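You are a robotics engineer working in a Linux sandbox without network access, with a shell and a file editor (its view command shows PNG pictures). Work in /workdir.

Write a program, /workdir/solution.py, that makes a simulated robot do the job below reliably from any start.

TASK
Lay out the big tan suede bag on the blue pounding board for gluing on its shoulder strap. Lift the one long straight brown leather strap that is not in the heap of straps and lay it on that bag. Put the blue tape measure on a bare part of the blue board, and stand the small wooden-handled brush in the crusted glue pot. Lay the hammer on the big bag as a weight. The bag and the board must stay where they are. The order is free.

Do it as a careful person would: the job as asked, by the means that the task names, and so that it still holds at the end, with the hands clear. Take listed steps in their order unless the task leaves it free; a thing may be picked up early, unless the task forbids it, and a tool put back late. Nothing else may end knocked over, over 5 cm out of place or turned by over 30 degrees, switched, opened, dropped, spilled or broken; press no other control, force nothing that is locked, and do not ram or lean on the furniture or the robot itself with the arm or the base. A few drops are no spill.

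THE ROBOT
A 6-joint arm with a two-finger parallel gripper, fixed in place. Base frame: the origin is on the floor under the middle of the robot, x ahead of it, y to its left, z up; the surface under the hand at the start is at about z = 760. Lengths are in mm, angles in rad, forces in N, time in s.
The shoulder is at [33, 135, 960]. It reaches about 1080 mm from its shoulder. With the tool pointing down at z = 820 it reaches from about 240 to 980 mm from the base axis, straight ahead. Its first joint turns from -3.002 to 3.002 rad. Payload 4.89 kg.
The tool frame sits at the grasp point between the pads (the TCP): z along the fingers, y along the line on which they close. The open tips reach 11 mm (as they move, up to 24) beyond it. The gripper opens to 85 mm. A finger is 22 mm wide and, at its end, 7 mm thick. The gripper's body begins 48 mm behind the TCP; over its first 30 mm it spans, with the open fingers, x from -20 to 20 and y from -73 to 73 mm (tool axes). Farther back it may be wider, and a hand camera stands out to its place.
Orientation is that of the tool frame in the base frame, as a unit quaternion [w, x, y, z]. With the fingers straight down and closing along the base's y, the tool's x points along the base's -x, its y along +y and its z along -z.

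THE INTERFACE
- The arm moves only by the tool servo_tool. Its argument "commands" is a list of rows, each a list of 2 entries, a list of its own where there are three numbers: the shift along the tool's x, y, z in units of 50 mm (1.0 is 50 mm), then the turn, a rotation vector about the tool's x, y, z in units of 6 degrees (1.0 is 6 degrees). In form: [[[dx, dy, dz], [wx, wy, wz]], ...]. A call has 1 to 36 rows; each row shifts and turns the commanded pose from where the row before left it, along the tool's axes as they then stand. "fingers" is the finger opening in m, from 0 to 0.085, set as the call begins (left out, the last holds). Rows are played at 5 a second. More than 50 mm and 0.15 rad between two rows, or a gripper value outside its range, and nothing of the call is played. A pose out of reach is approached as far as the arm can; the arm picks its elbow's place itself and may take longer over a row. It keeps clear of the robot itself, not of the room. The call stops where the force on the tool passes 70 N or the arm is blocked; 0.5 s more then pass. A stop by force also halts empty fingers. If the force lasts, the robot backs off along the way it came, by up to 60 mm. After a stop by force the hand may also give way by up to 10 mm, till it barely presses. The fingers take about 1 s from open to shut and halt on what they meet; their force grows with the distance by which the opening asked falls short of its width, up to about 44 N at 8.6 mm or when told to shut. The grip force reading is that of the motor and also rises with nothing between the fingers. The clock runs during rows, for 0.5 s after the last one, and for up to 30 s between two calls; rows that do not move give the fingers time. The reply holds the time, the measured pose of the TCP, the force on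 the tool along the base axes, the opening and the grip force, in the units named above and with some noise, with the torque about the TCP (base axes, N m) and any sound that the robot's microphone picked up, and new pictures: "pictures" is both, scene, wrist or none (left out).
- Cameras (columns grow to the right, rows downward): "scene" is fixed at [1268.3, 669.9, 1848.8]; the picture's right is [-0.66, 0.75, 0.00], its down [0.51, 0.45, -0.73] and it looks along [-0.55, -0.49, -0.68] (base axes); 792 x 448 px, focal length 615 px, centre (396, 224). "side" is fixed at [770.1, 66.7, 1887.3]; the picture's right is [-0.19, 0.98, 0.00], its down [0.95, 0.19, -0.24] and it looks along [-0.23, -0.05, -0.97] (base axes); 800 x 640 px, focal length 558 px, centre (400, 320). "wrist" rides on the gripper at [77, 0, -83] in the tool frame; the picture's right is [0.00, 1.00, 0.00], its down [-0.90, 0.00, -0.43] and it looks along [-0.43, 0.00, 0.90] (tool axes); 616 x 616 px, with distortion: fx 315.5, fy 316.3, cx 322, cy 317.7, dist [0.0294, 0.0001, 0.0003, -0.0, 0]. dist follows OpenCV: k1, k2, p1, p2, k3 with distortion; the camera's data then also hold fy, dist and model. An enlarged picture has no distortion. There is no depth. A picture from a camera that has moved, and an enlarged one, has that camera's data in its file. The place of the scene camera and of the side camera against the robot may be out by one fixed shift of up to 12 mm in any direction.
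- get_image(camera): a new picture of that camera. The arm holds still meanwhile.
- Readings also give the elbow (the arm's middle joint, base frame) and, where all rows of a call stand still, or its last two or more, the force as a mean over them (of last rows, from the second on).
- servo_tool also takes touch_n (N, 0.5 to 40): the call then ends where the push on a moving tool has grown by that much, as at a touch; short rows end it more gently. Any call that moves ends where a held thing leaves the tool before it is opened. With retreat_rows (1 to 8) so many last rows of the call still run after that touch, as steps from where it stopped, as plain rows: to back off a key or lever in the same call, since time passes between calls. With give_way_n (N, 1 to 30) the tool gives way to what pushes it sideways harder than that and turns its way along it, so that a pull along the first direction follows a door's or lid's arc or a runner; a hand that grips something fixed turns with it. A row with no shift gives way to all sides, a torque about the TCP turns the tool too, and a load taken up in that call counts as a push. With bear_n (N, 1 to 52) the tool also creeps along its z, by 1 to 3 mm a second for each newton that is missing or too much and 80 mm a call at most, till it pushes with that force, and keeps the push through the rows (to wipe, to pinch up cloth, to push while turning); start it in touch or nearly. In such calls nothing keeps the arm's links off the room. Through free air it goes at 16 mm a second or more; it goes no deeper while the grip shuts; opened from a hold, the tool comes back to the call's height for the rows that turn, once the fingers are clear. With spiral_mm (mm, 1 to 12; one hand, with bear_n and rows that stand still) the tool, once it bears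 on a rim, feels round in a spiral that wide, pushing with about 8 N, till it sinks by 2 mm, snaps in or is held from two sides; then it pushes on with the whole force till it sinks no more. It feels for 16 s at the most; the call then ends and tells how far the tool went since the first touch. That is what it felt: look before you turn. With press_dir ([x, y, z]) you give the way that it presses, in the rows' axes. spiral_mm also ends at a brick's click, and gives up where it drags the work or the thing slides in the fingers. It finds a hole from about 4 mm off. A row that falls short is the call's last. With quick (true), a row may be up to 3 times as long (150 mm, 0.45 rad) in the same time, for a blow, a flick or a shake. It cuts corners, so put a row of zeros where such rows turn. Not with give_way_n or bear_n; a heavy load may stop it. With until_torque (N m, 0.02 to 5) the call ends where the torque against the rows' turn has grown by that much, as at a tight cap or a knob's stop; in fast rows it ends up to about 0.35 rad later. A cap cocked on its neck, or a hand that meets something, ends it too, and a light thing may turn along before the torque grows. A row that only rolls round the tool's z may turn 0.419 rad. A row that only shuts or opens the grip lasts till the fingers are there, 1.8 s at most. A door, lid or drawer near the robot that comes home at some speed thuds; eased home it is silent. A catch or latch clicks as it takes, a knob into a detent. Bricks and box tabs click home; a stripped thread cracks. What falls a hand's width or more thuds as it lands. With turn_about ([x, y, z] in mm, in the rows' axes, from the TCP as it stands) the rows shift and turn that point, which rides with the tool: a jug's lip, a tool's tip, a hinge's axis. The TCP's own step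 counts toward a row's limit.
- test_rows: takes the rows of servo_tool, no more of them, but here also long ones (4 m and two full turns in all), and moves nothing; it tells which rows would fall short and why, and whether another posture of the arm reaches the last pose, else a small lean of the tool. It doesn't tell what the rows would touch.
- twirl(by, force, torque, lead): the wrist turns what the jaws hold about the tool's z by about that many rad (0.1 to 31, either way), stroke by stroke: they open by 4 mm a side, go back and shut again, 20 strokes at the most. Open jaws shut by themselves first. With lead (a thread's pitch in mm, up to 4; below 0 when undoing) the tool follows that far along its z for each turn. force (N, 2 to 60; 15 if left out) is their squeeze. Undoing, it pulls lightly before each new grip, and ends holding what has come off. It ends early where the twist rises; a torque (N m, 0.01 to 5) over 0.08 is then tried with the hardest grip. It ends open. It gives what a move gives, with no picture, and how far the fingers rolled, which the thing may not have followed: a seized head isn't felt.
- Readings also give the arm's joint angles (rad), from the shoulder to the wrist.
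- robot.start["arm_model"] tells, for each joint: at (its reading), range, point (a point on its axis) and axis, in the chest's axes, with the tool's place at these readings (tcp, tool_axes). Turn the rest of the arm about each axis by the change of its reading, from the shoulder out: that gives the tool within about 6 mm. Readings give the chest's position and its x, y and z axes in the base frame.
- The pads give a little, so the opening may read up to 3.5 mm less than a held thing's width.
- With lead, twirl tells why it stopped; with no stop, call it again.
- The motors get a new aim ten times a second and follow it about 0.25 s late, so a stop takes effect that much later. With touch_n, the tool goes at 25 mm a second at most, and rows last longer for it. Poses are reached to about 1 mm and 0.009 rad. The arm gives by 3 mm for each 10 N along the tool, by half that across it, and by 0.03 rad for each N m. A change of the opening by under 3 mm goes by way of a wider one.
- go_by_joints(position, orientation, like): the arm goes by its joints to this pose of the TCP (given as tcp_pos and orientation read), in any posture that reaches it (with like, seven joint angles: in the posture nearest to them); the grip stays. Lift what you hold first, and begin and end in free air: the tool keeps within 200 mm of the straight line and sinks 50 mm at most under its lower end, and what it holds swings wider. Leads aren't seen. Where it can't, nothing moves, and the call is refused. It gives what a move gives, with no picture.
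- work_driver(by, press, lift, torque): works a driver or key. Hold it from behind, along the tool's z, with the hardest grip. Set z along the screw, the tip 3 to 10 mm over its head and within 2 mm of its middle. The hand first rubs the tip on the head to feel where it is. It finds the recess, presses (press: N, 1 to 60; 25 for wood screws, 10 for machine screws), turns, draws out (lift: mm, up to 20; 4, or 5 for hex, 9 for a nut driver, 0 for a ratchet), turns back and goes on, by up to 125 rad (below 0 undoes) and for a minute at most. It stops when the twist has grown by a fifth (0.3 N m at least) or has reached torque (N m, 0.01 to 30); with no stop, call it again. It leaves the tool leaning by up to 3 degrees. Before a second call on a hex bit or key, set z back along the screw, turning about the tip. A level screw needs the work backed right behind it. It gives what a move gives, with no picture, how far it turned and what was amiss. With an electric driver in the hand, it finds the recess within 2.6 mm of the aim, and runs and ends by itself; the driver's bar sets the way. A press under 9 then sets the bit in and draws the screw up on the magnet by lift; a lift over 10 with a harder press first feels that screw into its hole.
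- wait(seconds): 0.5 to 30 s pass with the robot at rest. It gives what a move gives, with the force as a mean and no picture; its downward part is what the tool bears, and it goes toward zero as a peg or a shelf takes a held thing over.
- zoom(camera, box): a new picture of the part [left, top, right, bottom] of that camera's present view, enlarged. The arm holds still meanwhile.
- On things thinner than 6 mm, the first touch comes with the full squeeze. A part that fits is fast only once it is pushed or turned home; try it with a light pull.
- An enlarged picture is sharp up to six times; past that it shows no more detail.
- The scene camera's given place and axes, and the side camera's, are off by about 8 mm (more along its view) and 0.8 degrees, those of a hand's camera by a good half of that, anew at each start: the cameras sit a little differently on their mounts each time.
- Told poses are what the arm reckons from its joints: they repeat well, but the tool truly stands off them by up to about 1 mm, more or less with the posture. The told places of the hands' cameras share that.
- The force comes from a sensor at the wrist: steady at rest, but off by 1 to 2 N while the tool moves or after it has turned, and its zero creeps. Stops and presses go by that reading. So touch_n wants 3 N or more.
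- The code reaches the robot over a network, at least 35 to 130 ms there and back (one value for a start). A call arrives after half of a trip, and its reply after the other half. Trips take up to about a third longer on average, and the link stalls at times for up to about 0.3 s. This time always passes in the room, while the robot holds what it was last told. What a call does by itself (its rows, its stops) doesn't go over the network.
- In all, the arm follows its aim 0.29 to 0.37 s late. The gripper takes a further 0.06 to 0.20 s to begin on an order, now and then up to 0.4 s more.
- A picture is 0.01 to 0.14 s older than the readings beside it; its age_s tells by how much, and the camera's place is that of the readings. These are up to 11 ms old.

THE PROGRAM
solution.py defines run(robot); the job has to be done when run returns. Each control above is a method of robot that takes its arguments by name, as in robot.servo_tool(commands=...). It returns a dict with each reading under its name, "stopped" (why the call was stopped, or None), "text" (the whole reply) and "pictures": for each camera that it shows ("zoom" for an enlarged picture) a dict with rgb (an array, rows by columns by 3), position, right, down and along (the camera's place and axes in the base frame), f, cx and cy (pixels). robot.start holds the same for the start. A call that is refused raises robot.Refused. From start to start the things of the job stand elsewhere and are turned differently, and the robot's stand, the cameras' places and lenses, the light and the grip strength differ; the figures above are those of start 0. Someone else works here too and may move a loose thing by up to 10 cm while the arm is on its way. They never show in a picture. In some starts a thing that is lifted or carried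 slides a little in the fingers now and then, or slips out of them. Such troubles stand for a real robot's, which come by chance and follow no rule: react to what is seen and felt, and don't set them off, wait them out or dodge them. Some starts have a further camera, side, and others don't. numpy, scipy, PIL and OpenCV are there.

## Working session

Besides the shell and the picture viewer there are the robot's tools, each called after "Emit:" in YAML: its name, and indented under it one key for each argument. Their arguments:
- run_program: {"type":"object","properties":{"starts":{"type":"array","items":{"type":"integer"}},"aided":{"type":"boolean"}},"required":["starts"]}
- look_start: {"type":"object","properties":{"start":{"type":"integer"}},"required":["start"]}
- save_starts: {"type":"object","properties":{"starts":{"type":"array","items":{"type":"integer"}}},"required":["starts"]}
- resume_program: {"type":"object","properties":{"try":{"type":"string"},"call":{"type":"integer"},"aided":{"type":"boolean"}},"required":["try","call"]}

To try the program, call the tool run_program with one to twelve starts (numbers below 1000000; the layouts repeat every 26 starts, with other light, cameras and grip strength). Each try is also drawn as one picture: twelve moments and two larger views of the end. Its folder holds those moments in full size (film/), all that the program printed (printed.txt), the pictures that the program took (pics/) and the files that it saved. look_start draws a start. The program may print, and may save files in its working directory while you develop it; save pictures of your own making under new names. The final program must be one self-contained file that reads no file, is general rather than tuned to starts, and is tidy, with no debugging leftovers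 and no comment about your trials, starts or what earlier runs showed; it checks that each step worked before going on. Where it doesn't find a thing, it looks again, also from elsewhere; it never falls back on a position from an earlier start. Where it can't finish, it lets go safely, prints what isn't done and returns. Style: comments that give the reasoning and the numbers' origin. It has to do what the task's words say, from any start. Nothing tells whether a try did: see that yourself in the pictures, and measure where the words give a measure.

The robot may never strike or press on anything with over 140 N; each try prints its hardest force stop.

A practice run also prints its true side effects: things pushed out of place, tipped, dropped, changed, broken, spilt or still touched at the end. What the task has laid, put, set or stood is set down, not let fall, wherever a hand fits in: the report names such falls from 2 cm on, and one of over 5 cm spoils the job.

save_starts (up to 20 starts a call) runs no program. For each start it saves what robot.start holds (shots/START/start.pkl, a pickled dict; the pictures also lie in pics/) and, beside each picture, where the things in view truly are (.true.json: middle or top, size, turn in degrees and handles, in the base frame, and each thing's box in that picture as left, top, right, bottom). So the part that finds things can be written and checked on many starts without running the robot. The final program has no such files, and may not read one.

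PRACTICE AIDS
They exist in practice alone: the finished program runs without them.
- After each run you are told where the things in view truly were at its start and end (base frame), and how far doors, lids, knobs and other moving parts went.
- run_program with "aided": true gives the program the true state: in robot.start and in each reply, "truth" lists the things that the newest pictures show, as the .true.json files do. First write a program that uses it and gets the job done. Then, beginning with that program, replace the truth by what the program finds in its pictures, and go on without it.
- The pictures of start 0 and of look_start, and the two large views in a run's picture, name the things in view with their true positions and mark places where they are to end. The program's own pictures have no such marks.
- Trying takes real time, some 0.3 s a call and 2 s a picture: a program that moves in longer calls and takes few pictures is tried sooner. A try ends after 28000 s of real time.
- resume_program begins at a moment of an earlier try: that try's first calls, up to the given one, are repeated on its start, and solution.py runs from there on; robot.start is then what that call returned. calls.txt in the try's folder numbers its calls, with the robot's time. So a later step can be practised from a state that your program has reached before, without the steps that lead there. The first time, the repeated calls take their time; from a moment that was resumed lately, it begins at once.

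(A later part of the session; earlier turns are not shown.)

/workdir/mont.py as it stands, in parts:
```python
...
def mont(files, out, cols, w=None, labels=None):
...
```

```bash
cd /workdir; ls; ls dev runs; cat dev/base2.py; cat dev/e7.py
```

```text
dev
mont.py
ortho.py
pics
pm.py
runs
shots
solution.py
start0
t1.py
tr.py
v
dev:
base.py
base2.py
e1.py
e2.py
e3.py
e4.py
e5.py
e6.py
e7.py

runs:
003_start0
004_start3
005_start29
005_start3
005_start55
006_start3
007_start2
007_start28
007_start54
007_start80
008_start11
008_start37
008_start63
008_start89
009_start17
009_start43
009_start69
009_start95
010_start0
010_start14
010_start19
010_start20
010_start5
010_start7
import math, pickle, os, time, json, builtins
import numpy as np, cv2
from scipy.spatial.transform import Rotation
_log=open('log.txt','w',buffering=1) if 'runs' in os.getcwd() else None
def print(*a): builtins.print(*a,file=_log)
rad=math.radians
def unit(v):
    v=np.asarray(v,float); return v/np.linalg.norm(v)
def wrap(a): return (a+math.pi)%(2*math.pi)-math.pi
def tool_axes(yaw,pitch=0.0):
    return Rotation.from_euler('ZY',[yaw,-pitch]).as_matrix()@np.diag([-1.,1,-1])
class Arm:
    def __init__(s,robot):
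        s.robot=robot; s.T={}; s.take(robot.start); s.base=np.array([60.,0])
    def take(s,r):
        for k in r.get('truth') or []: s.T[k['name']]=k
        if 'tcp_pos' not in r: return r
        s.r=r; s.p=np.array(r['tcp_pos'],float); w,x,y,z=r['orientation']; s.R=Rotation.from_quat([x,y,z,w]).as_matrix()
        q1=r['joint angles'][0]
        s.yaw=q1+wrap(math.atan2(-s.R[0,1],s.R[1,1])-q1)
        s.pitch=math.atan2(s.R[0,2]*math.cos(s.yaw)+s.R[1,2]*math.sin(s.yaw),-s.R[2,2])
        return r
    def polar(s,p):
        d=np.array(p[:2])-s.base; return np.hypot(*d),math.atan2(d[1],d[0])
    def move(s,p,yaw=None,pitch=None,step=45,turn=0.14,arc=False,pictures=None,hold=0,**kw):
        p=np.array(p,float); r1,a1=s.polar(p); r0,a0=s.polar(s.p)
        q1=a1-math.asin(min(1,135/r1))
        yaw=s.yaw if yaw is None else q1+wrap(yaw-q1); pitch=s.pitch if pitch is None else pitch
        L=np.linalg.norm(p-s.p) if not arc else math.hypot(r1-r0,max(r0,r1)*(a1-a0),p[2]-s.p[2])
        n=max(1,math.ceil(max(L/step,math.hypot(yaw-s.yaw,pitch-s.pitch)/turn)))
        rows=[]; P,R=s.p,s.R
        for t in np.linspace(0,1,n+1)[1:]:
            Q=s.p+t*(p-s.p)
            if arc:
                a=a0+t*(a1-a0); Q[:2]=s.base+(r0+t*(r1-r0))*np.array([math.cos(a),math.sin(a)])
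            S=tool_axes(s.yaw+t*(yaw-s.yaw),s.pitch+t*(pitch-s.pitch))
            rows.append([(R.T@(Q-P)/50).tolist(),(Rotation.from_matrix(R.T@S).as_rotvec()/rad(6)).tolist()]); P,R=Q,S
        rows+=[[[0,0,0],[0,0,0]]]*hold
        for i in range(0,len(rows),36):
            k=dict(kw)
            if pictures and i+36>=len(rows): k['pictures']=pictures
            r=s.take(s.robot.servo_tool(commands=rows[i:i+36],**k))
            if r['stopped']: break
        print('move',np.round(s.p,1),'err',round(np.linalg.norm(p-s.p),1),'F',r['ft_force'],'w',r['gripper_width'],'t',r['clock'],r['stopped'] and r['stopped'][:70])
        return r
    def grip(s,w,n=1,**kw):
        r=s.take(s.robot.servo_tool(commands=[[[0,0,0],[0,0,0]]]*n,fingers=w/1000,**kw))
        print('grip',np.round(s.p,1),'F',r['ft_force'],'w',r['gripper_width'],r['grip_force'],'t',r['clock'],r['stopped'])
        return r
    def pic(s,cam='wrist'):
        return s.take(s.robot.get_image(camera=cam))['pictures'][cam]
def run(robot):
    a=Arm(robot); T=a.T; rec=[]
    def pol(r,az,z): return np.array([60+r*math.cos(az),r*math.sin(az),z])
    def hd(y): return np.array([math.cos(y),math.sin(y),0])
    def snap(tag):
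        c=dict(a.r['pictures']['wrist']); c['png']=cv2.imencode('.png',c.pop('rgb'))[1]
        rec.append(dict(tag=tag,cam=c,p=a.p,R=a.R,w=a.r['gripper_width'],T=json.loads(json.dumps(T))))
        pickle.dump(rec,open('rec.pkl','wb'))
    def tr(n):
        t=T[n]; print('   TRUE',n,t['centre'],t.get('yaw'),t.get('tilt'),t.get('own_corners',''),t.get('lies_open',''))
    def over(tag,c,h=300,yaw=None):
        r,az=a.polar(c); yaw=az if yaw is None else yaw
        p=np.array([c[0],c[1],760+h-83])+77*hd(yaw); r,az=a.polar(p)
        p=pol(np.clip(r,280,800),az,p[2])
        a.move(p,yaw,0,arc=True,hold=2,pictures='wrist'); snap(tag)
    def rise(z=1000): a.move([a.p[0],a.p[1],max(z,a.p[2])])
    def lost(): return a.r['gripper_width']<1.5
    for az in (-54,-18,18,54):
        a.move(pol(450,rad(az),1200),rad(az),0,arc=True,hold=2,pictures='wrist'); snap('survey')
    for az in (54,18,-18,-54):
        a.move(pol(680,rad(az),1200),rad(az),rad(15),arc=True,hold=2,pictures='wrist'); snap('survey')
    B=np.array(T['suede shoulder bag']['centre']); r,az=a.polar(B)
    for dr,da,pi in ((-170,12,10),(-170,-12,10)):
        a.move(pol(r+dr,az+rad(da),1250),az,rad(pi),arc=True,hold=2,pictures='wrist'); snap('bag')
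    bc=np.array(T['suede shoulder bag']['corners']); by=rad(T['pounding board']['yaw']+87); bx=hd(by); bl=hd(by+math.pi/2)
    P0=B-209*bx-209*bl; P1=B+284*bx+177*bl
    # hammer
    H="cobbler's hammer"
    for k in range(3):
        t=T[H]; y=rad(t['yaw']); g=np.array(t['centre'])-72*hd(y)+14*hd(y+math.pi/2)
        over('hammer',g,330,y); t=T[H]; y=rad(t['yaw']); g=np.array(t['centre'])-72*hd(y)+14*hd(y+math.pi/2)
        a.move([g[0],g[1],860],y,fingers=0.034,hold=2,pictures='wrist'); snap('hammer low')
        t=T[H]; g2=np.array(t['centre'])-72*hd(y)+14*hd(y+math.pi/2)
        if np.linalg.norm(g2-g)>5: print('MOVED hammer'); rise(); continue
        a.move([g[0],g[1],815]); a.move([g[0],g[1],770],touch_n=4,step=4); a.move(a.p+[0,0,2]); a.grip(0,2,pictures='wrist'); snap('hammer grip')
        a.move([g[0],g[1],920],step=20)
        d=B-70*bx+75*bl
        if not lost(): a.move([d[0],d[1],920],by+rad(20),arc=True,step=30,turn=0.1,hold=2,pictures='wrist'); snap('hammer held'); tr(H)
        if lost(): print('LOST hammer'); a.grip(85); rise(); a.pic(); a.pic('scene'); tr(H); continue
        a.move([d[0],d[1],780],touch_n=5,step=5,pictures='wrist'); tr(H)
        a.grip(34,3); rise(); over('hammer done',d,330); tr(H); tr('suede shoulder bag'); break
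    # tape
    N='tape measure'
    for k in range(3):
        over('tape',T[N]['centre']); t=T[N]; c=np.array(t['centre']); y=rad(t['yaw']); flat=t['tilt']>45
        az=a.polar(c)[1]-0.3; y=az+wrap(2*(y-az))/2
        a.move([c[0],c[1],880],y,fingers=0.085 if flat else 0.06,hold=2,pictures='wrist'); snap('tape low')
        if np.linalg.norm(np.array(T[N]['centre'])-c)>5: print('MOVED tape'); rise(); continue
        a.move([c[0],c[1],788 if flat else 805],touch_n=5); a.grip(0,2,pictures='wrist'); snap('tape grip')
        a.move([c[0],c[1],890],step=25); d=B-50*bx-277*bl
        if not lost(): a.move([d[0],d[1],890],by,arc=True,step=30,turn=0.1,hold=2,pictures='wrist'); snap('tape held'); tr(N)
        if lost(): print('LOST tape'); a.grip(85); rise(); a.pic(); a.pic('scene'); tr(N); continue
        a.move([d[0],d[1],835]); a.move([d[0],d[1],780],touch_n=3,step=4); a.grip(85 if flat else 60,3); rise(); over('tape done',d); tr(N); break
    # brush
    N='glue brush'; Pn='crusted glue pot'
    for k in range(3):
        over('brush',T[N]['centre']); t=T[N]; c=np.array(t['centre']); y=rad(t['yaw']); m=c-25*hd(y)
        a.move([m[0],m[1],880],y,fingers=0.03,hold=2,pictures='wrist'); snap('brush low')
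        if np.linalg.norm(np.array(T[N]['centre'])-c)>5: print('MOVED brush'); rise(); continue
        a.move([m[0],m[1],800]); a.move([m[0],m[1],770],touch_n=4,step=3); a.move(a.p+[0,0,1.5]); a.grip(0,2,pictures='wrist'); snap('brush grip')
        a.move([m[0],m[1],950],step=25,hold=2,pictures='wrist'); snap('brush held'); tr(N)
        p=np.array(T[Pn]['centre']); h=a.polar(p)[1]-math.pi/2; pit=rad(-84)
        if not lost(): over('pot',p,280,h); p=np.array(T[Pn]['centre'])
        R=tool_axes(h,pit); f=-hd(h); tip=np.array([-103,0,21.])
        def at(z,r): return np.array([p[0],p[1],z])+f*r-R@tip
        if not lost(): a.move(at(870,0),h,pit,hold=2,pictures='wrist'); snap('brush upright'); tr(N); tr(Pn)
        if lost(): print('LOST brush'); a.grip(85); rise(); a.pic(); a.pic('scene'); tr(N); continue
        a.move(at(810,0),step=20); a.move(at(750,0),touch_n=3,step=3); z=(a.p+a.R@tip)[2]; print('tip',z)
        a.move(at(z+2,0)); a.move(at(z+2,31),step=4); a.move(at(z+0.3,31),pictures='wrist'); snap('brush in'); tr(N)
        a.grip(25,3); a.move(a.p-50*a.R[:,2],step=15); a.move(a.p+[0,0,140]); a.move(a.p,None,0); over('brush done',p,360,h); tr(N); tr(Pn); break
    # strap
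    N='long shoulder strap'; S=165; L=640-S
    for k in range(2):
        c=np.array(T[N]['own_corners']); A=(c[0]+c[3])/2; E=(c[1]+c[2])/2
        if np.linalg.norm(A-B)>np.linalg.norm(E-B): A,E=E,A
        r,az=a.polar((A+E)/2); a.move(pol(r+50,az,1200),az,0,arc=True,hold=2,pictures='wrist',fingers=0.045); snap('strap')
        d=unit((A-E)*[1,1,0]); m=A-S*d; y=math.atan2(d[1],d[0])
        a.move([m[0],m[1],930],y,0,hold=2,pictures='wrist'); snap('strap low')
        a.move([m[0],m[1],800]); a.move([m[0],m[1],770],touch_n=4,step=3); a.move(a.p+[0,0,2]); a.grip(0,2)
        e=unit((P1-P0)*[1,1,0]); y2=math.atan2(e[1],e[0]); n=hd(y2+math.pi/2); O=P0+12*n+10*e; O[2]=0
        while a.polar(O+L*e)[0]>1015: O=O-5*e
        print('tail shift',(O-P0)@e); pit=rad(32)
        q=m-150*d; a.move([q[0],q[1],870+L],step=30)
        if not lost(): a.move(O+55*e+[0,0,870+L],y2,pit,step=25,turn=0.08,hold=6,pictures='wrist'); snap('strap held'); tr(N)
        for s,z in ((65,810+L),(170,690+L),(L-150,960),(L-30,880),(L-3,835)):
            if not lost(): a.move(O+s*e+[0,0,z],step=18)
        if lost(): print('LOST strap'); a.grip(85); rise(1100); a.move(pol(550,a.polar(B)[1]-0.2,1250),a.polar(B)[1]-0.2,0,hold=2,pictures='wrist'); snap('strap lost'); tr(N); break
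        a.move(O+L*e+[0,0,785],step=5,touch_n=3); a.grip(45,4); a.move(a.p+[0,0,100]-60*e); break
    r,az=a.polar(B)
    for dr,da,pi in ((-170,12,10),(-170,-12,10)):
        a.move(pol(r+dr,az+rad(da),1250),az,rad(pi),arc=True,hold=2,pictures='wrist',fingers=0.085); snap('end')
    tr(N)
```

```bash
cd /workdir; cat tr.py mont.py pm.py ortho.py; cat runs/010_start19/log.txt | cut -c1-220
```

```text
import json,pickle,numpy as np,glob
def truth(i):
    d={}
    for f in sorted(glob.glob(f'shots/{i}/pics/*.true.json')):
        for t in json.load(open(f))['things']: d[t['name']]=t
    return d
def start(i): return pickle.load(open(f'shots/{i}/start.pkl','rb'))
import cv2, numpy as np, sys, os
def mont(files, out, cols, w=None, labels=None):
    ims=[]
    for i,f in enumerate(files):
        im=cv2.imread(f) if isinstance(f,str) else f
        if im is None: im=np.zeros((100,100,3),np.uint8)
        if w: im=cv2.resize(im,(w,int(im.shape[0]*w/im.shape[1])),interpolation=cv2.INTER_AREA)
        im=im.copy()
        if labels: cv2.putText(im,str(labels[i]),(5,20),0,0.7,(0,0,255),2)
        ims.append(im)
    H=max(i.shape[0] for i in ims); W=max(i.shape[1] for i in ims)
    rows=(len(ims)+cols-1)//cols
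    M=np.zeros((rows*H,cols*W,3),np.uint8)
    for k,im in enumerate(ims):
        M[k//cols*H:k//cols*H+im.shape[0],k%cols*W:k%cols*W+im.shape[1]]=im
    cv2.imwrite(out,M)
import sys,glob
from mont import *
run=sys.argv[1]; pat=sys.argv[2] if len(sys.argv)>2 else ''
cols=int(sys.argv[3]) if len(sys.argv)>3 else 4; w=int(sys.argv[4]) if len(sys.argv)>4 else 400
lo=int(sys.argv[5]) if len(sys.argv)>5 else 1; hi=int(sys.argv[6]) if len(sys.argv)>6 else 9999
d=glob.glob(f'runs/{run}*')[0]
f=[x for x in sorted(glob.glob(d+'/pics/*.png')) if any(p in x.split('/')[-1] for p in pat.split(',')) and lo<=int(x.split('/')[-1][:3])<=hi]
mont(f,'v/a.png',cols,w,[x.split('/')[-1][:-4] for x in f])
print(len(f))
import numpy as np, cv2
def project(c,P):
    v=P-c['position']; z=v@c['along']; x=(v@c['right'])/z; y=(v@c['down'])/z
    if 'dist' in c:
        k1,k2,p1,p2,k3=c['dist']; r2=x*x+y*y; k=1+r2*(k1+r2*(k2+r2*k3))
        x,y=x*k+2*p1*x*y+p2*(r2+2*x*x), y*k+p1*(r2+2*y*y)+2*p2*x*y
    return c['cx']+c['f']*x, c['cy']+c.get('fy',c['f'])*y, z
def ortho(c,x0,x1,y0,y1,z,res):
    X,Y=np.meshgrid(np.arange(x0,x1,res),np.arange(y0,y1,res),indexing='ij')
    u,v,d=project(c,np.stack([X,Y,np.full_like(X,z)],-1).astype(float))
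    return cv2.remap(c['rgb'],u.astype(np.float32),v.astype(np.float32),cv2.INTER_LINEAR)
move [ 324.  -364.1 1200. ] err 0.5 F [1.8, 1.8, 0.0] w 85.1 t 2.5 None
move [ 488.1 -138.6 1200.1] err 0.5 F [1.0, 0.2, 0.0] w 85.1 t 5.0 None
move [ 487.9  138.8 1201. ] err 1.0 F [-0.3, -1.1, 0.1] w 85.1 t 7.5 None
move [ 323.4  363.7 1199.8] err 1.2 F [-1.4, -2.0, -0.3] w 85.1 t 10.1 None
move [ 459.8  550.1 1199.7] err 0.3 F [-2.0, -2.0, -1.2] w 85.1 t 12.4 None
move [ 706.7  209.9 1200. ] err 0.2 F [-0.8, -0.3, -0.6] w 85.1 t 15.5 None
move [ 707.2 -210.5 1200.2] err 0.6 F [0.3, 1.0, -0.1] w 85.1 t 18.6 None
move [ 457.4 -548.9 1200.3] err 2.6 F [1.9, 1.9, 1.2] w 85.1 t 21.7 None
move [ 556.6  192.7 1252.2] err 2.3 F [-0.5, -0.8, -0.5] w 85.1 t 27.1 None
move [ 592.5  -26.4 1250.4] err 0.4 F [-0.6, -0.1, -0.1] w 85.1 t 29.2 None
move [ 686.1 -500.2 1006.2] err 2.5 F [2.8, 3.0, 0.9] w 85.1 t 33.1 None
move [ 699.  -435.5  859.7] err 0.6 F [2.4, 2.9, 0.6] w 34.4 t 35.0 None
move [ 699.3 -435.8  815. ] err 0.4 F [3.1, 2.3, 0.8] w 34.4 t 36.0 None
move [ 699.8 -436.6  783.4] err 13.4 F [-0.2, 0.4, 0.5] w 34.4 t 38.7 stopped in row 11: the force on the tool changed by as much as was ask
move [ 699.8 -436.5  785.4] err 0.1 F [-0.4, 0.9, -0.2] w 34.4 t 39.6 None
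grip [ 699.9 -436.5  785.4] F [1.3, 0.4, -0.1] w 18.1 35.3 t 41.3 None
move [ 698.6 -435.4  919.3] err 1.0 F [0.4, 0.2, -4.0] w 18.1 t 43.4 None
move [684.5 186.9 918.4] err 1.7 F [-3.5, -3.3, -4.8] w 18.1 t 49.3 None
   TRUE cobbler's hammer [757.0, 196.0, 908.0] 20.0 1  
move [684.5 186.7 814.6] err 34.6 F [2.1, -0.8, -0.3] w 18.1 t 54.7 stopped in row 24: the force on the tool changed by as much as was ask
   TRUE cobbler's hammer [757.0, 196.0, 804.0] 20.0 1  
grip [684.1 187.  813.8] F [0.6, 0.5, 0.0] w 34.4 0.1 t 56.4 None
move [ 683.2  187.1 1000.4] err 1.0 F [0.0, 0.0, -0.3] w 34.4 t 58.0 None
move [ 758.7  208.8 1006.6] err 1.1 F [-0.2, 0.0, -0.3] w 34.4 t 59.5 None
   TRUE cobbler's hammer [799.0, 170.0, 788.0] 1.0 3  
   TRUE suede shoulder bag [753.0, 113.0, 784.0] None None  
move [520.9  48.1 975.8] err 1.4 F [0.6, 0.4, 0.1] w 34.4 t 62.1 None
move [445.2  39.8 880.3] err 0.4 F [3.0, 3.4, 1.2] w 60.3 t 65.2 None
move [444.9  40.1 804.6] err 0.4 F [0.2, -0.2, -0.4] w 60.3 t 68.9 None
grip [444.9  40.  804.7] F [0.1, -0.2, 0.1] w 31.8 35.4 t 70.6 None
move [444.3  40.7 889.9] err 1.0 F [-0.3, 0.0, -3.4] w 31.8 t 72.1 None
move [ 704.2 -166.   890. ] err 1.0 F [-2.5, -2.3, -3.4] w 31.8 t 75.8 None
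   TRUE tape measure [704.0, -166.0, 879.0] 180.0 0  
move [ 704.  -164.6  835.3] err 0.5 F [-2.2, -2.5, -3.1] w 31.8 t 76.9 None
move [ 704.3 -164.6  815.2] err 35.2 F [-0.2, 0.3, -2.4] w 31.8 t 79.1 stopped in row 7: the force on the tool changed by as much as was aske
grip [ 704.3 -164.6  815.2] F [-0.4, 0.1, -0.2] w 60.3 0.1 t 80.7 None
move [ 704.3 -165.1 1000.5] err 0.7 F [-0.5, 0.4, -0.5] w 60.3 t 82.4 None
move [ 778.6 -184.2  976. ] err 1.0 F [0.0, 1.4, 0.0] w 60.3 t 83.9 None
   TRUE tape measure [704.0, -165.0, 803.0] -180.0 1  
move [ 344.8 -287.   976.5] err 1.6 F [1.7, 1.7, 0.3] w 60.3 t 87.4 None
move [ 287.2 -255.1  879.8] err 0.8 F [-2.7, -2.8, -0.9] w 30.3 t 92.0 None
move [ 287.4 -255.7  800.3] err 0.3 F [-2.5, -2.4, -0.3] w 30.3 t 93.1 None
move [ 287.4 -256.8  783.4] err 13.4 F [0.3, -0.2, 0.3] w 30.3 t 95.2 stopped in row 8: the force on the tool changed by as much as was aske
move [ 287.3 -256.6  784.7] err 0.3 F [-0.1, -0.2, -0.2] w 30.3 t 96.1 None
grip [ 287.3 -256.6  784.7] F [0.1, -0.4, -0.4] w 12.9 36.1 t 97.6 None
move [ 287.2 -255.   950.4] err 1.0 F [0.1, -0.6, -0.7] w 12.9 t 100.1 None
   TRUE glue brush [290.0, -229.0, 929.0] 84.0 0  
move [ 417.6 -715.6  958.2] err 1.5 F [6.1, 6.9, 0.7] w 12.9 t 107.1 None
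move [ 478.2 -692.5  973.6] err 1.6 F [5.8, 5.1, -2.1] w 12.9 t 110.4 None
   TRUE glue brush [493.0, -683.0, 944.0] -151.0 83  
   TRUE crusted glue pot [488.0, -687.0, 801.0] 120.0 0  
move [ 479.6 -692.5  914.7] err 0.3 F [5.9, 5.3, -2.3] w 12.9 t 111.8 None
move [ 479.7 -692.   897.3] err 42.7 F [0.2, -0.2, 0.4] w 12.9 t 114.0 stopped in row 9: the force on the tool changed by as much as was aske
tip 792.3639042716571
move [ 479.1 -692.6  898.4] err 0.7 F [0.0, 0.2, 0.0] w 12.9 t 114.9 None
move [ 505.6 -676.1  899.5] err 0.5 F [-0.9, -0.6, -0.2] w 12.9 t 117.2 None
move [ 506.  -676.   897.6] err 0.4 F [-1.0, -1.0, 0.2] w 12.9 t 118.0 None
   TRUE glue brush [521.0, -667.0, 868.0] -150.0 83  
grip [ 506.  -676.   897.5] F [0.1, 0.0, 0.2] w 24.8 0.1 t 119.8 None
move [ 463.4 -701.1  903.9] err 1.0 F [0.2, 0.5, -0.5] w 24.8 t 121.6 None
move [ 463.8 -699.7  961.9] err 82.0 F [-0.3, 0.0, -0.2] w 24.8 t 122.8 None
move [ 463.6 -698.9  962.3] err 0.9 F [-0.1, 0.6, 3.1] w 24.8 t 125.7 None
move [ 417.  -716.1 1037.1] err 0.2 F [0.3, 1.3, 2.7] w 24.8 t 127.2 None
   TRUE glue brush [521.0, -667.0, 868.0] -149.0 83  
   TRUE crusted glue pot [491.0, -685.0, 801.0] 120.0 0  
move [ 438.9 -280.2 1198.7] err 1.9 F [-2.1, -1.6, 2.1] w 44.8 t 131.1 None
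move [397.5 -96.2 929.7] err 1.4 F [-5.8, -5.9, 1.7] w 44.8 t 135.4 None
move [395.9 -96.3 800.2] err 0.5 F [-6.5, -5.6, 1.5] w 44.8 t 136.9 None
move [396.  -96.9 781.8] err 11.8 F [-0.3, -0.1, 1.7] w 44.8 t 139.3 stopped in row 9: the force on the tool changed by as much as was aske
move [395.7 -96.6 783.8] err 0.4 F [0.0, 0.1, 0.4] w 44.8 t 140.2 None
grip [395.6 -96.1 785. ] F [0.0, -0.1, -0.3] w 3.3 35.3 t 141.7 stopped in row 1: the force on the tool passed its limit at 70 N (the readings are from after the stop); the commanded pose is now the measured one
tail shift 10.000000000000004
move [ 399.9 -246.4 1343.5] err 1.6 F [-0.3, 0.3, -0.7] w 3.3 t 146.4 None
move [ 589.   -47.6 1344.6] err 0.5 F [0.6, 2.3, -0.9] w 3.3 t 151.0 None
   TRUE long shoulder strap [587.0, -46.0, 1170.0] None None [[688.0, 52.0, 1285.0], [563.0, -42.0, 881.0], [579.0, -63.0, 881.0], [705.0, 32.0, 1284.0]] 0.3
move [ 597.2  -41.4 1284.8] err 0.6 F [1.3, 2.6, -0.6] w 3.3 t 152.6 None
move [ 679.2   23.2 1165.7] err 0.7 F [1.3, 2.6, -0.4] w 3.3 t 155.1 None
move [802.  117.9 959.6] err 1.3 F [0.7, 2.4, -0.7] w 3.3 t 158.7 None
move [895.2 193.5 880.5] err 1.0 F [0.6, 1.8, -0.8] w 3.3 t 161.2 None
move [917.6 209.7 835.7] err 0.9 F [0.9, 1.9, 0.5] w 3.3 t 162.5 None
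move [918.2 210.4 826.3] err 41.3 F [0.2, 0.7, 2.2] w 3.3 t 163.9 stopped in row 5: the force on the tool changed by as much as was aske
grip [918.1 210.3 825.9] F [-0.1, 0.4, -0.5] w 44.8 0.1 t 166.0 None
move [870.5 172.2 925.5] err 1.2 F [0.0, 0.5, -0.1] w 44.8 t 167.3 None
move [ 557.7  190.8 1250.7] err 1.9 F [1.5, 0.8, 0.3] w 84.7 t 170.6 None
move [ 592.1  -26.3 1248.6] err 1.4 F [1.6, 1.2, 0.9] w 84.7 t 172.7 None
   TRUE long shoulder strap [808.0, 125.0, 794.0] None None [[1044.0, 334.0, 779.0], [554.0, -56.0, 839.0], [569.0, -77.0, 835.0], [1061.0, 314.0, 779.0]] 1.0
```

```bash
cd /workdir; for s in 0 5 7 14 20; do echo == $s; grep -E "TRUE|LOST|MOVED|stopped in row [0-9]+: the (force on the tool passed|held)|tail" runs/010_start$s/log.txt | cut -c1-200; done; ls runs/010_start0
```

```text
== 0
   TRUE cobbler's hammer [704.0, 397.0, 909.0] 20.0 3  
   TRUE cobbler's hammer [707.0, 398.0, 805.0] 20.0 3  
   TRUE cobbler's hammer [748.0, 370.0, 788.0] 3.0 3  
   TRUE suede shoulder bag [699.0, 314.0, 784.0] None None  
   TRUE tape measure [655.0, 35.0, 877.0] 180.0 0  
   TRUE tape measure [654.0, 35.0, 803.0] 180.0 1  
   TRUE glue brush [332.0, -114.0, 925.0] -173.0 3  
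   TRUE glue brush [466.0, -280.0, 948.0] -127.0 83  
   TRUE crusted glue pot [460.0, -289.0, 801.0] -104.0 0  
   TRUE glue brush [484.0, -255.0, 868.0] -127.0 83  
   TRUE glue brush [484.0, -255.0, 868.0] -122.0 83  
   TRUE crusted glue pot [466.0, -284.0, 801.0] -103.0 0  
tail shift 10.000000000000004
LOST strap
   TRUE long shoulder strap [387.0, -322.0, 770.0] None None [[345.0, -75.0, 761.0], [402.0, -308.0, 760.0], [406.0, -306.0, 786.0], [319.0, -78.0, 761.0]] 0.74
   TRUE long shoulder strap [387.0, -322.0, 770.0] None None [[345.0, -75.0, 761.0], [402.0, -308.0, 760.0], [406.0, -306.0, 786.0], [319.0, -78.0, 761.0]] 0.74
== 5
LOST hammer
   TRUE cobbler's hammer [685.0, -107.0, 774.0] -90.0 2  
   TRUE cobbler's hammer [756.0, 598.0, 909.0] 20.0 2  
   TRUE cobbler's hammer [757.0, 598.0, 801.0] 19.0 7  
   TRUE cobbler's hammer [802.0, 569.0, 788.0] 1.0 3  
   TRUE suede shoulder bag [753.0, 512.0, 784.0] None None  
   TRUE tape measure [704.0, 237.0, 873.0] -180.0 0  
   TRUE tape measure [703.0, 237.0, 803.0] 180.0 1  
   TRUE glue brush [337.0, 11.0, 929.0] 143.0 0  
   TRUE glue brush [514.0, -260.0, 947.0] -123.0 84  
   TRUE crusted glue pot [510.0, -269.0, 801.0] -8.0 0  
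   TRUE glue brush [530.0, -234.0, 868.0] -123.0 84  
   TRUE glue brush [530.0, -234.0, 868.0] -120.0 83  
   TRUE crusted glue pot [513.0, -263.0, 801.0] -7.0 0  
tail shift -30.000000000000437
   TRUE long shoulder strap [560.0, 333.0, 1168.0] None None [[656.0, 434.0, 1289.0], [547.0, 332.0, 877.0], [558.0, 308.0, 878.0], [674.0, 414.0, 1289.0]] 0.31
   TRUE long shoulder strap [776.0, 504.0, 798.0] None None [[1016.0, 708.0, 789.0], [521.0, 322.0, 832.0], [535.0, 302.0, 827.0], [1032.0, 688.0, 789.0]] 1.0
== 7
   TRUE cobbler's hammer [323.0, 745.0, 911.0] 65.0 5  
   TRUE cobbler's hammer [325.0, 746.0, 803.0] 65.0 5  
   TRUE cobbler's hammer [360.0, 749.0, 789.0] 46.0 4  
   TRUE suede shoulder bag [375.0, 681.0, 784.0] None None  
   TRUE tape measure [544.0, 453.0, 879.0] -135.0 0  
   TRUE tape measure [544.0, 453.0, 803.0] -135.0 1  
   TRUE glue brush [492.0, 167.0, 938.0] -160.0 90  
   TRUE glue brush [686.0, -120.0, 948.0] -106.0 90  
   TRUE crusted glue pot [685.0, -122.0, 801.0] -24.0 0  
   TRUE glue brush [691.0, -89.0, 869.0] -90.0 90  
   TRUE glue brush [691.0, -92.0, 868.0] 79.0 90  
   TRUE crusted glue pot [686.0, -116.0, 801.0] -24.0 0  
tail shift 10.000000000000009
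   TRUE long shoulder strap [376.0, 459.0, 1168.0] None None [[372.0, 599.0, 1289.0], [364.0, 451.0, 878.0], [389.0, 444.0, 878.0], [398.0, 597.0, 1288.0]] 0.3
   TRUE long shoulder strap [418.0, 733.0, 793.0] None None [[429.0, 1049.0, 780.0], [378.0, 422.0, 831.0], [404.0, 419.0, 829.0], [455.0, 1048.0, 780.0]] 1.0
== 14
   TRUE cobbler's hammer [181.0, 885.0, 908.0] 65.0 5  
   TRUE cobbler's hammer [185.0, 886.0, 797.0] 65.0 8  
   TRUE cobbler's hammer [239.0, 896.0, 789.0] 47.0 3  
   TRUE suede shoulder bag [242.0, 824.0, 784.0] None None  
   TRUE tape measure [398.0, 597.0, 838.0] -131.0 22  
   TRUE tape measure [410.0, 601.0, 803.0] -135.0 1  
   TRUE glue brush [520.0, 189.0, 928.0] 42.0 0  
   TRUE glue brush [654.0, 80.0, 946.0] -87.0 84  
   TRUE crusted glue pot [656.0, 72.0, 801.0] 141.0 0  
   TRUE glue brush [651.0, 111.0, 869.0] -82.0 84  
   TRUE glue brush [651.0, 111.0, 868.0] -83.0 84  
   TRUE crusted glue pot [655.0, 77.0, 801.0] 140.0 0  
tail shift -15.000000000000165
   TRUE long shoulder strap [237.0, 569.0, 1166.0] None None [[235.0, 713.0, 1284.0], [229.0, 544.0, 875.0], [254.0, 536.0, 875.0], [261.0, 711.0, 1284.0]] 0.3
   TRUE long shoulder strap [271.0, 850.0, 796.0] None None [[291.0, 1165.0, 785.0], [224.0, 540.0, 835.0], [250.0, 536.0, 830.0], [316.0, 1162.0, 786.0]] 1.0
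== 20
   TRUE cobbler's hammer [757.0, 398.0, 909.0] 20.0 1  
   TRUE cobbler's hammer [758.0, 399.0, 805.0] 20.0 1  
   TRUE cobbler's hammer [803.0, 368.0, 788.0] 2.0 3  
   TRUE suede shoulder bag [753.0, 312.0, 784.0] None None  
   TRUE tape measure [704.0, 36.0, 879.0] 180.0 2  
   TRUE tape measure [705.0, 35.0, 803.0] -180.0 1  
   TRUE glue brush [470.0, -145.0, 930.0] 78.0 0  
   TRUE glue brush [517.0, -422.0, 948.0] -132.0 88  
   TRUE crusted glue pot [509.0, -430.0, 801.0] 62.0 0  
   TRUE glue brush [538.0, -400.0, 869.0] -130.0 88  
   TRUE glue brush [538.0, -399.0, 868.0] -134.0 87  
   TRUE crusted glue pot [517.0, -423.0, 801.0] 61.0 0  
tail shift 10.000000000000004
   TRUE long shoulder strap [590.0, 154.0, 1169.0] None None [[704.0, 237.0, 1280.0], [562.0, 162.0, 881.0], [580.0, 143.0, 880.0], [716.0, 214.0, 1279.0]] 0.3
   TRUE long shoulder strap [811.0, 327.0, 794.0] None None [[1042.0, 540.0, 770.0], [559.0, 145.0, 838.0], [573.0, 124.0, 834.0], [1059.0, 521.0, 772.0]] 1.0
calls.txt
film
film.png
log.txt
pics
printed.txt
rec.pkl
solution.py
```

```bash
cd /workdir; cat > rv.py <<'E'
import pickle,cv2,numpy as np,glob,sys
from mont import mont
def load(run):
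    d=glob.glob(f'runs/{run}')[0]
    rec=pickle.load(open(d+'/rec.pkl','rb'))
    for r in rec:
        r['cam']['rgb']=cv2.imdecode(r['cam'].pop('png'),1)
        for k in ('position','right','down','along'): r['cam'][k]=np.array(r['cam'][k],float)
    return rec
if __name__=='__main__':
    rec=load(sys.argv[1]); tags=sys.argv[2].split(',')
    sel=[r for r in rec if any(r['tag'].startswith(t) for t in tags)]
    mont([r['cam']['rgb'][:,:,::-1].copy() for r in sel],'v/a.png',int(sys.argv[3]),int(sys.argv[4]),[r['tag'] for r in sel])
E
python3 rv.py 010_start0 survey,bag,end 4 480
```

```text
(no output)
```

View /workdir/v/a.png

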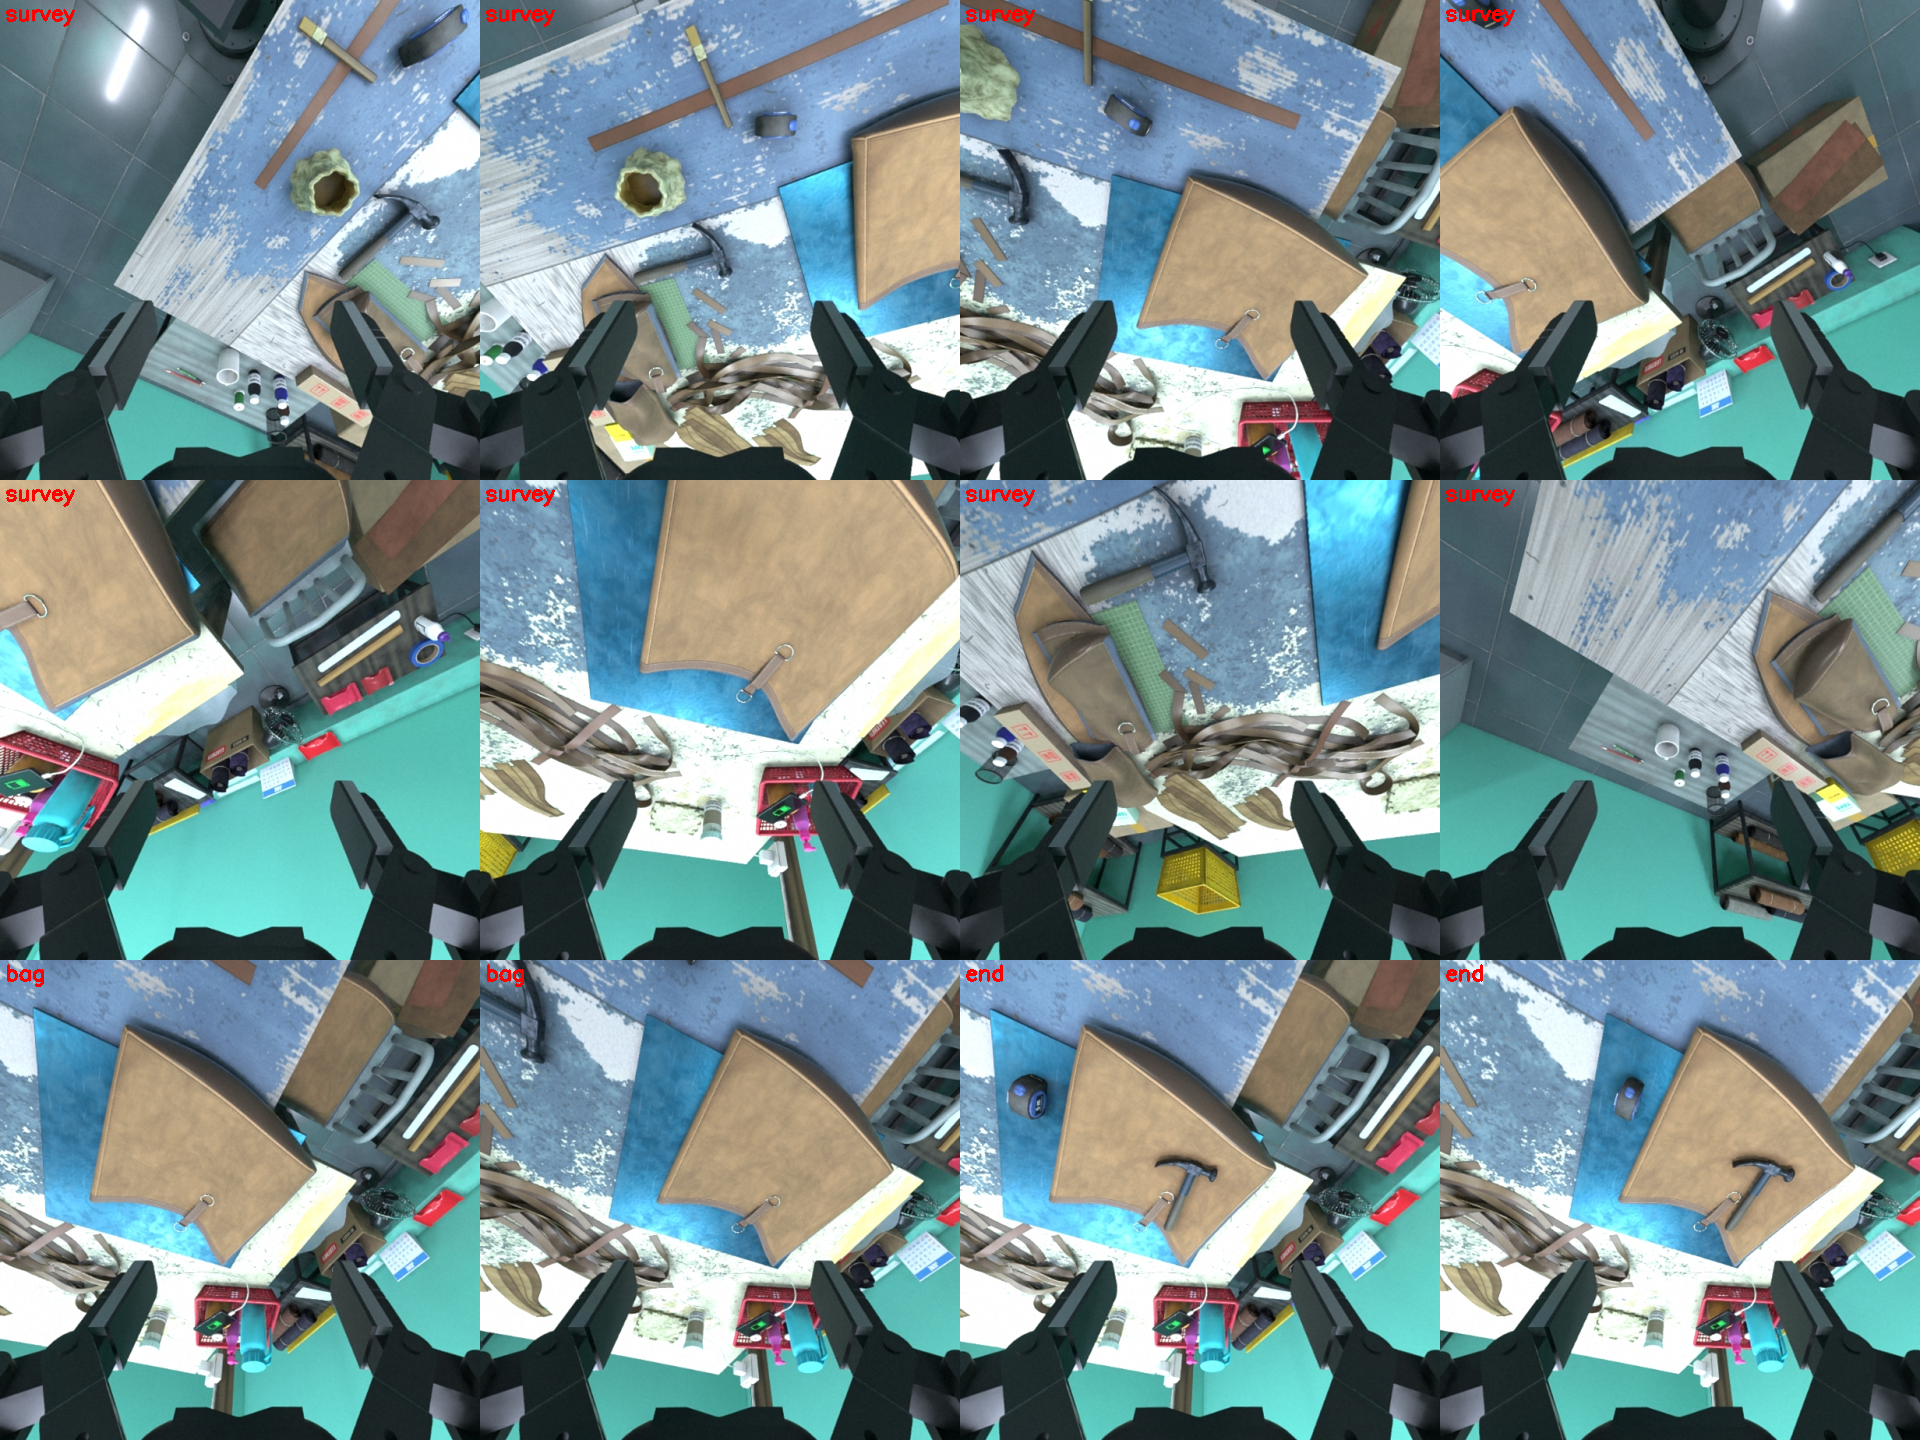

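```bash
cd /workdir; python3 rv.py 010_start5 hammer,tape,brush,pot,strap,end 6 330
```

```text
(no output)
```

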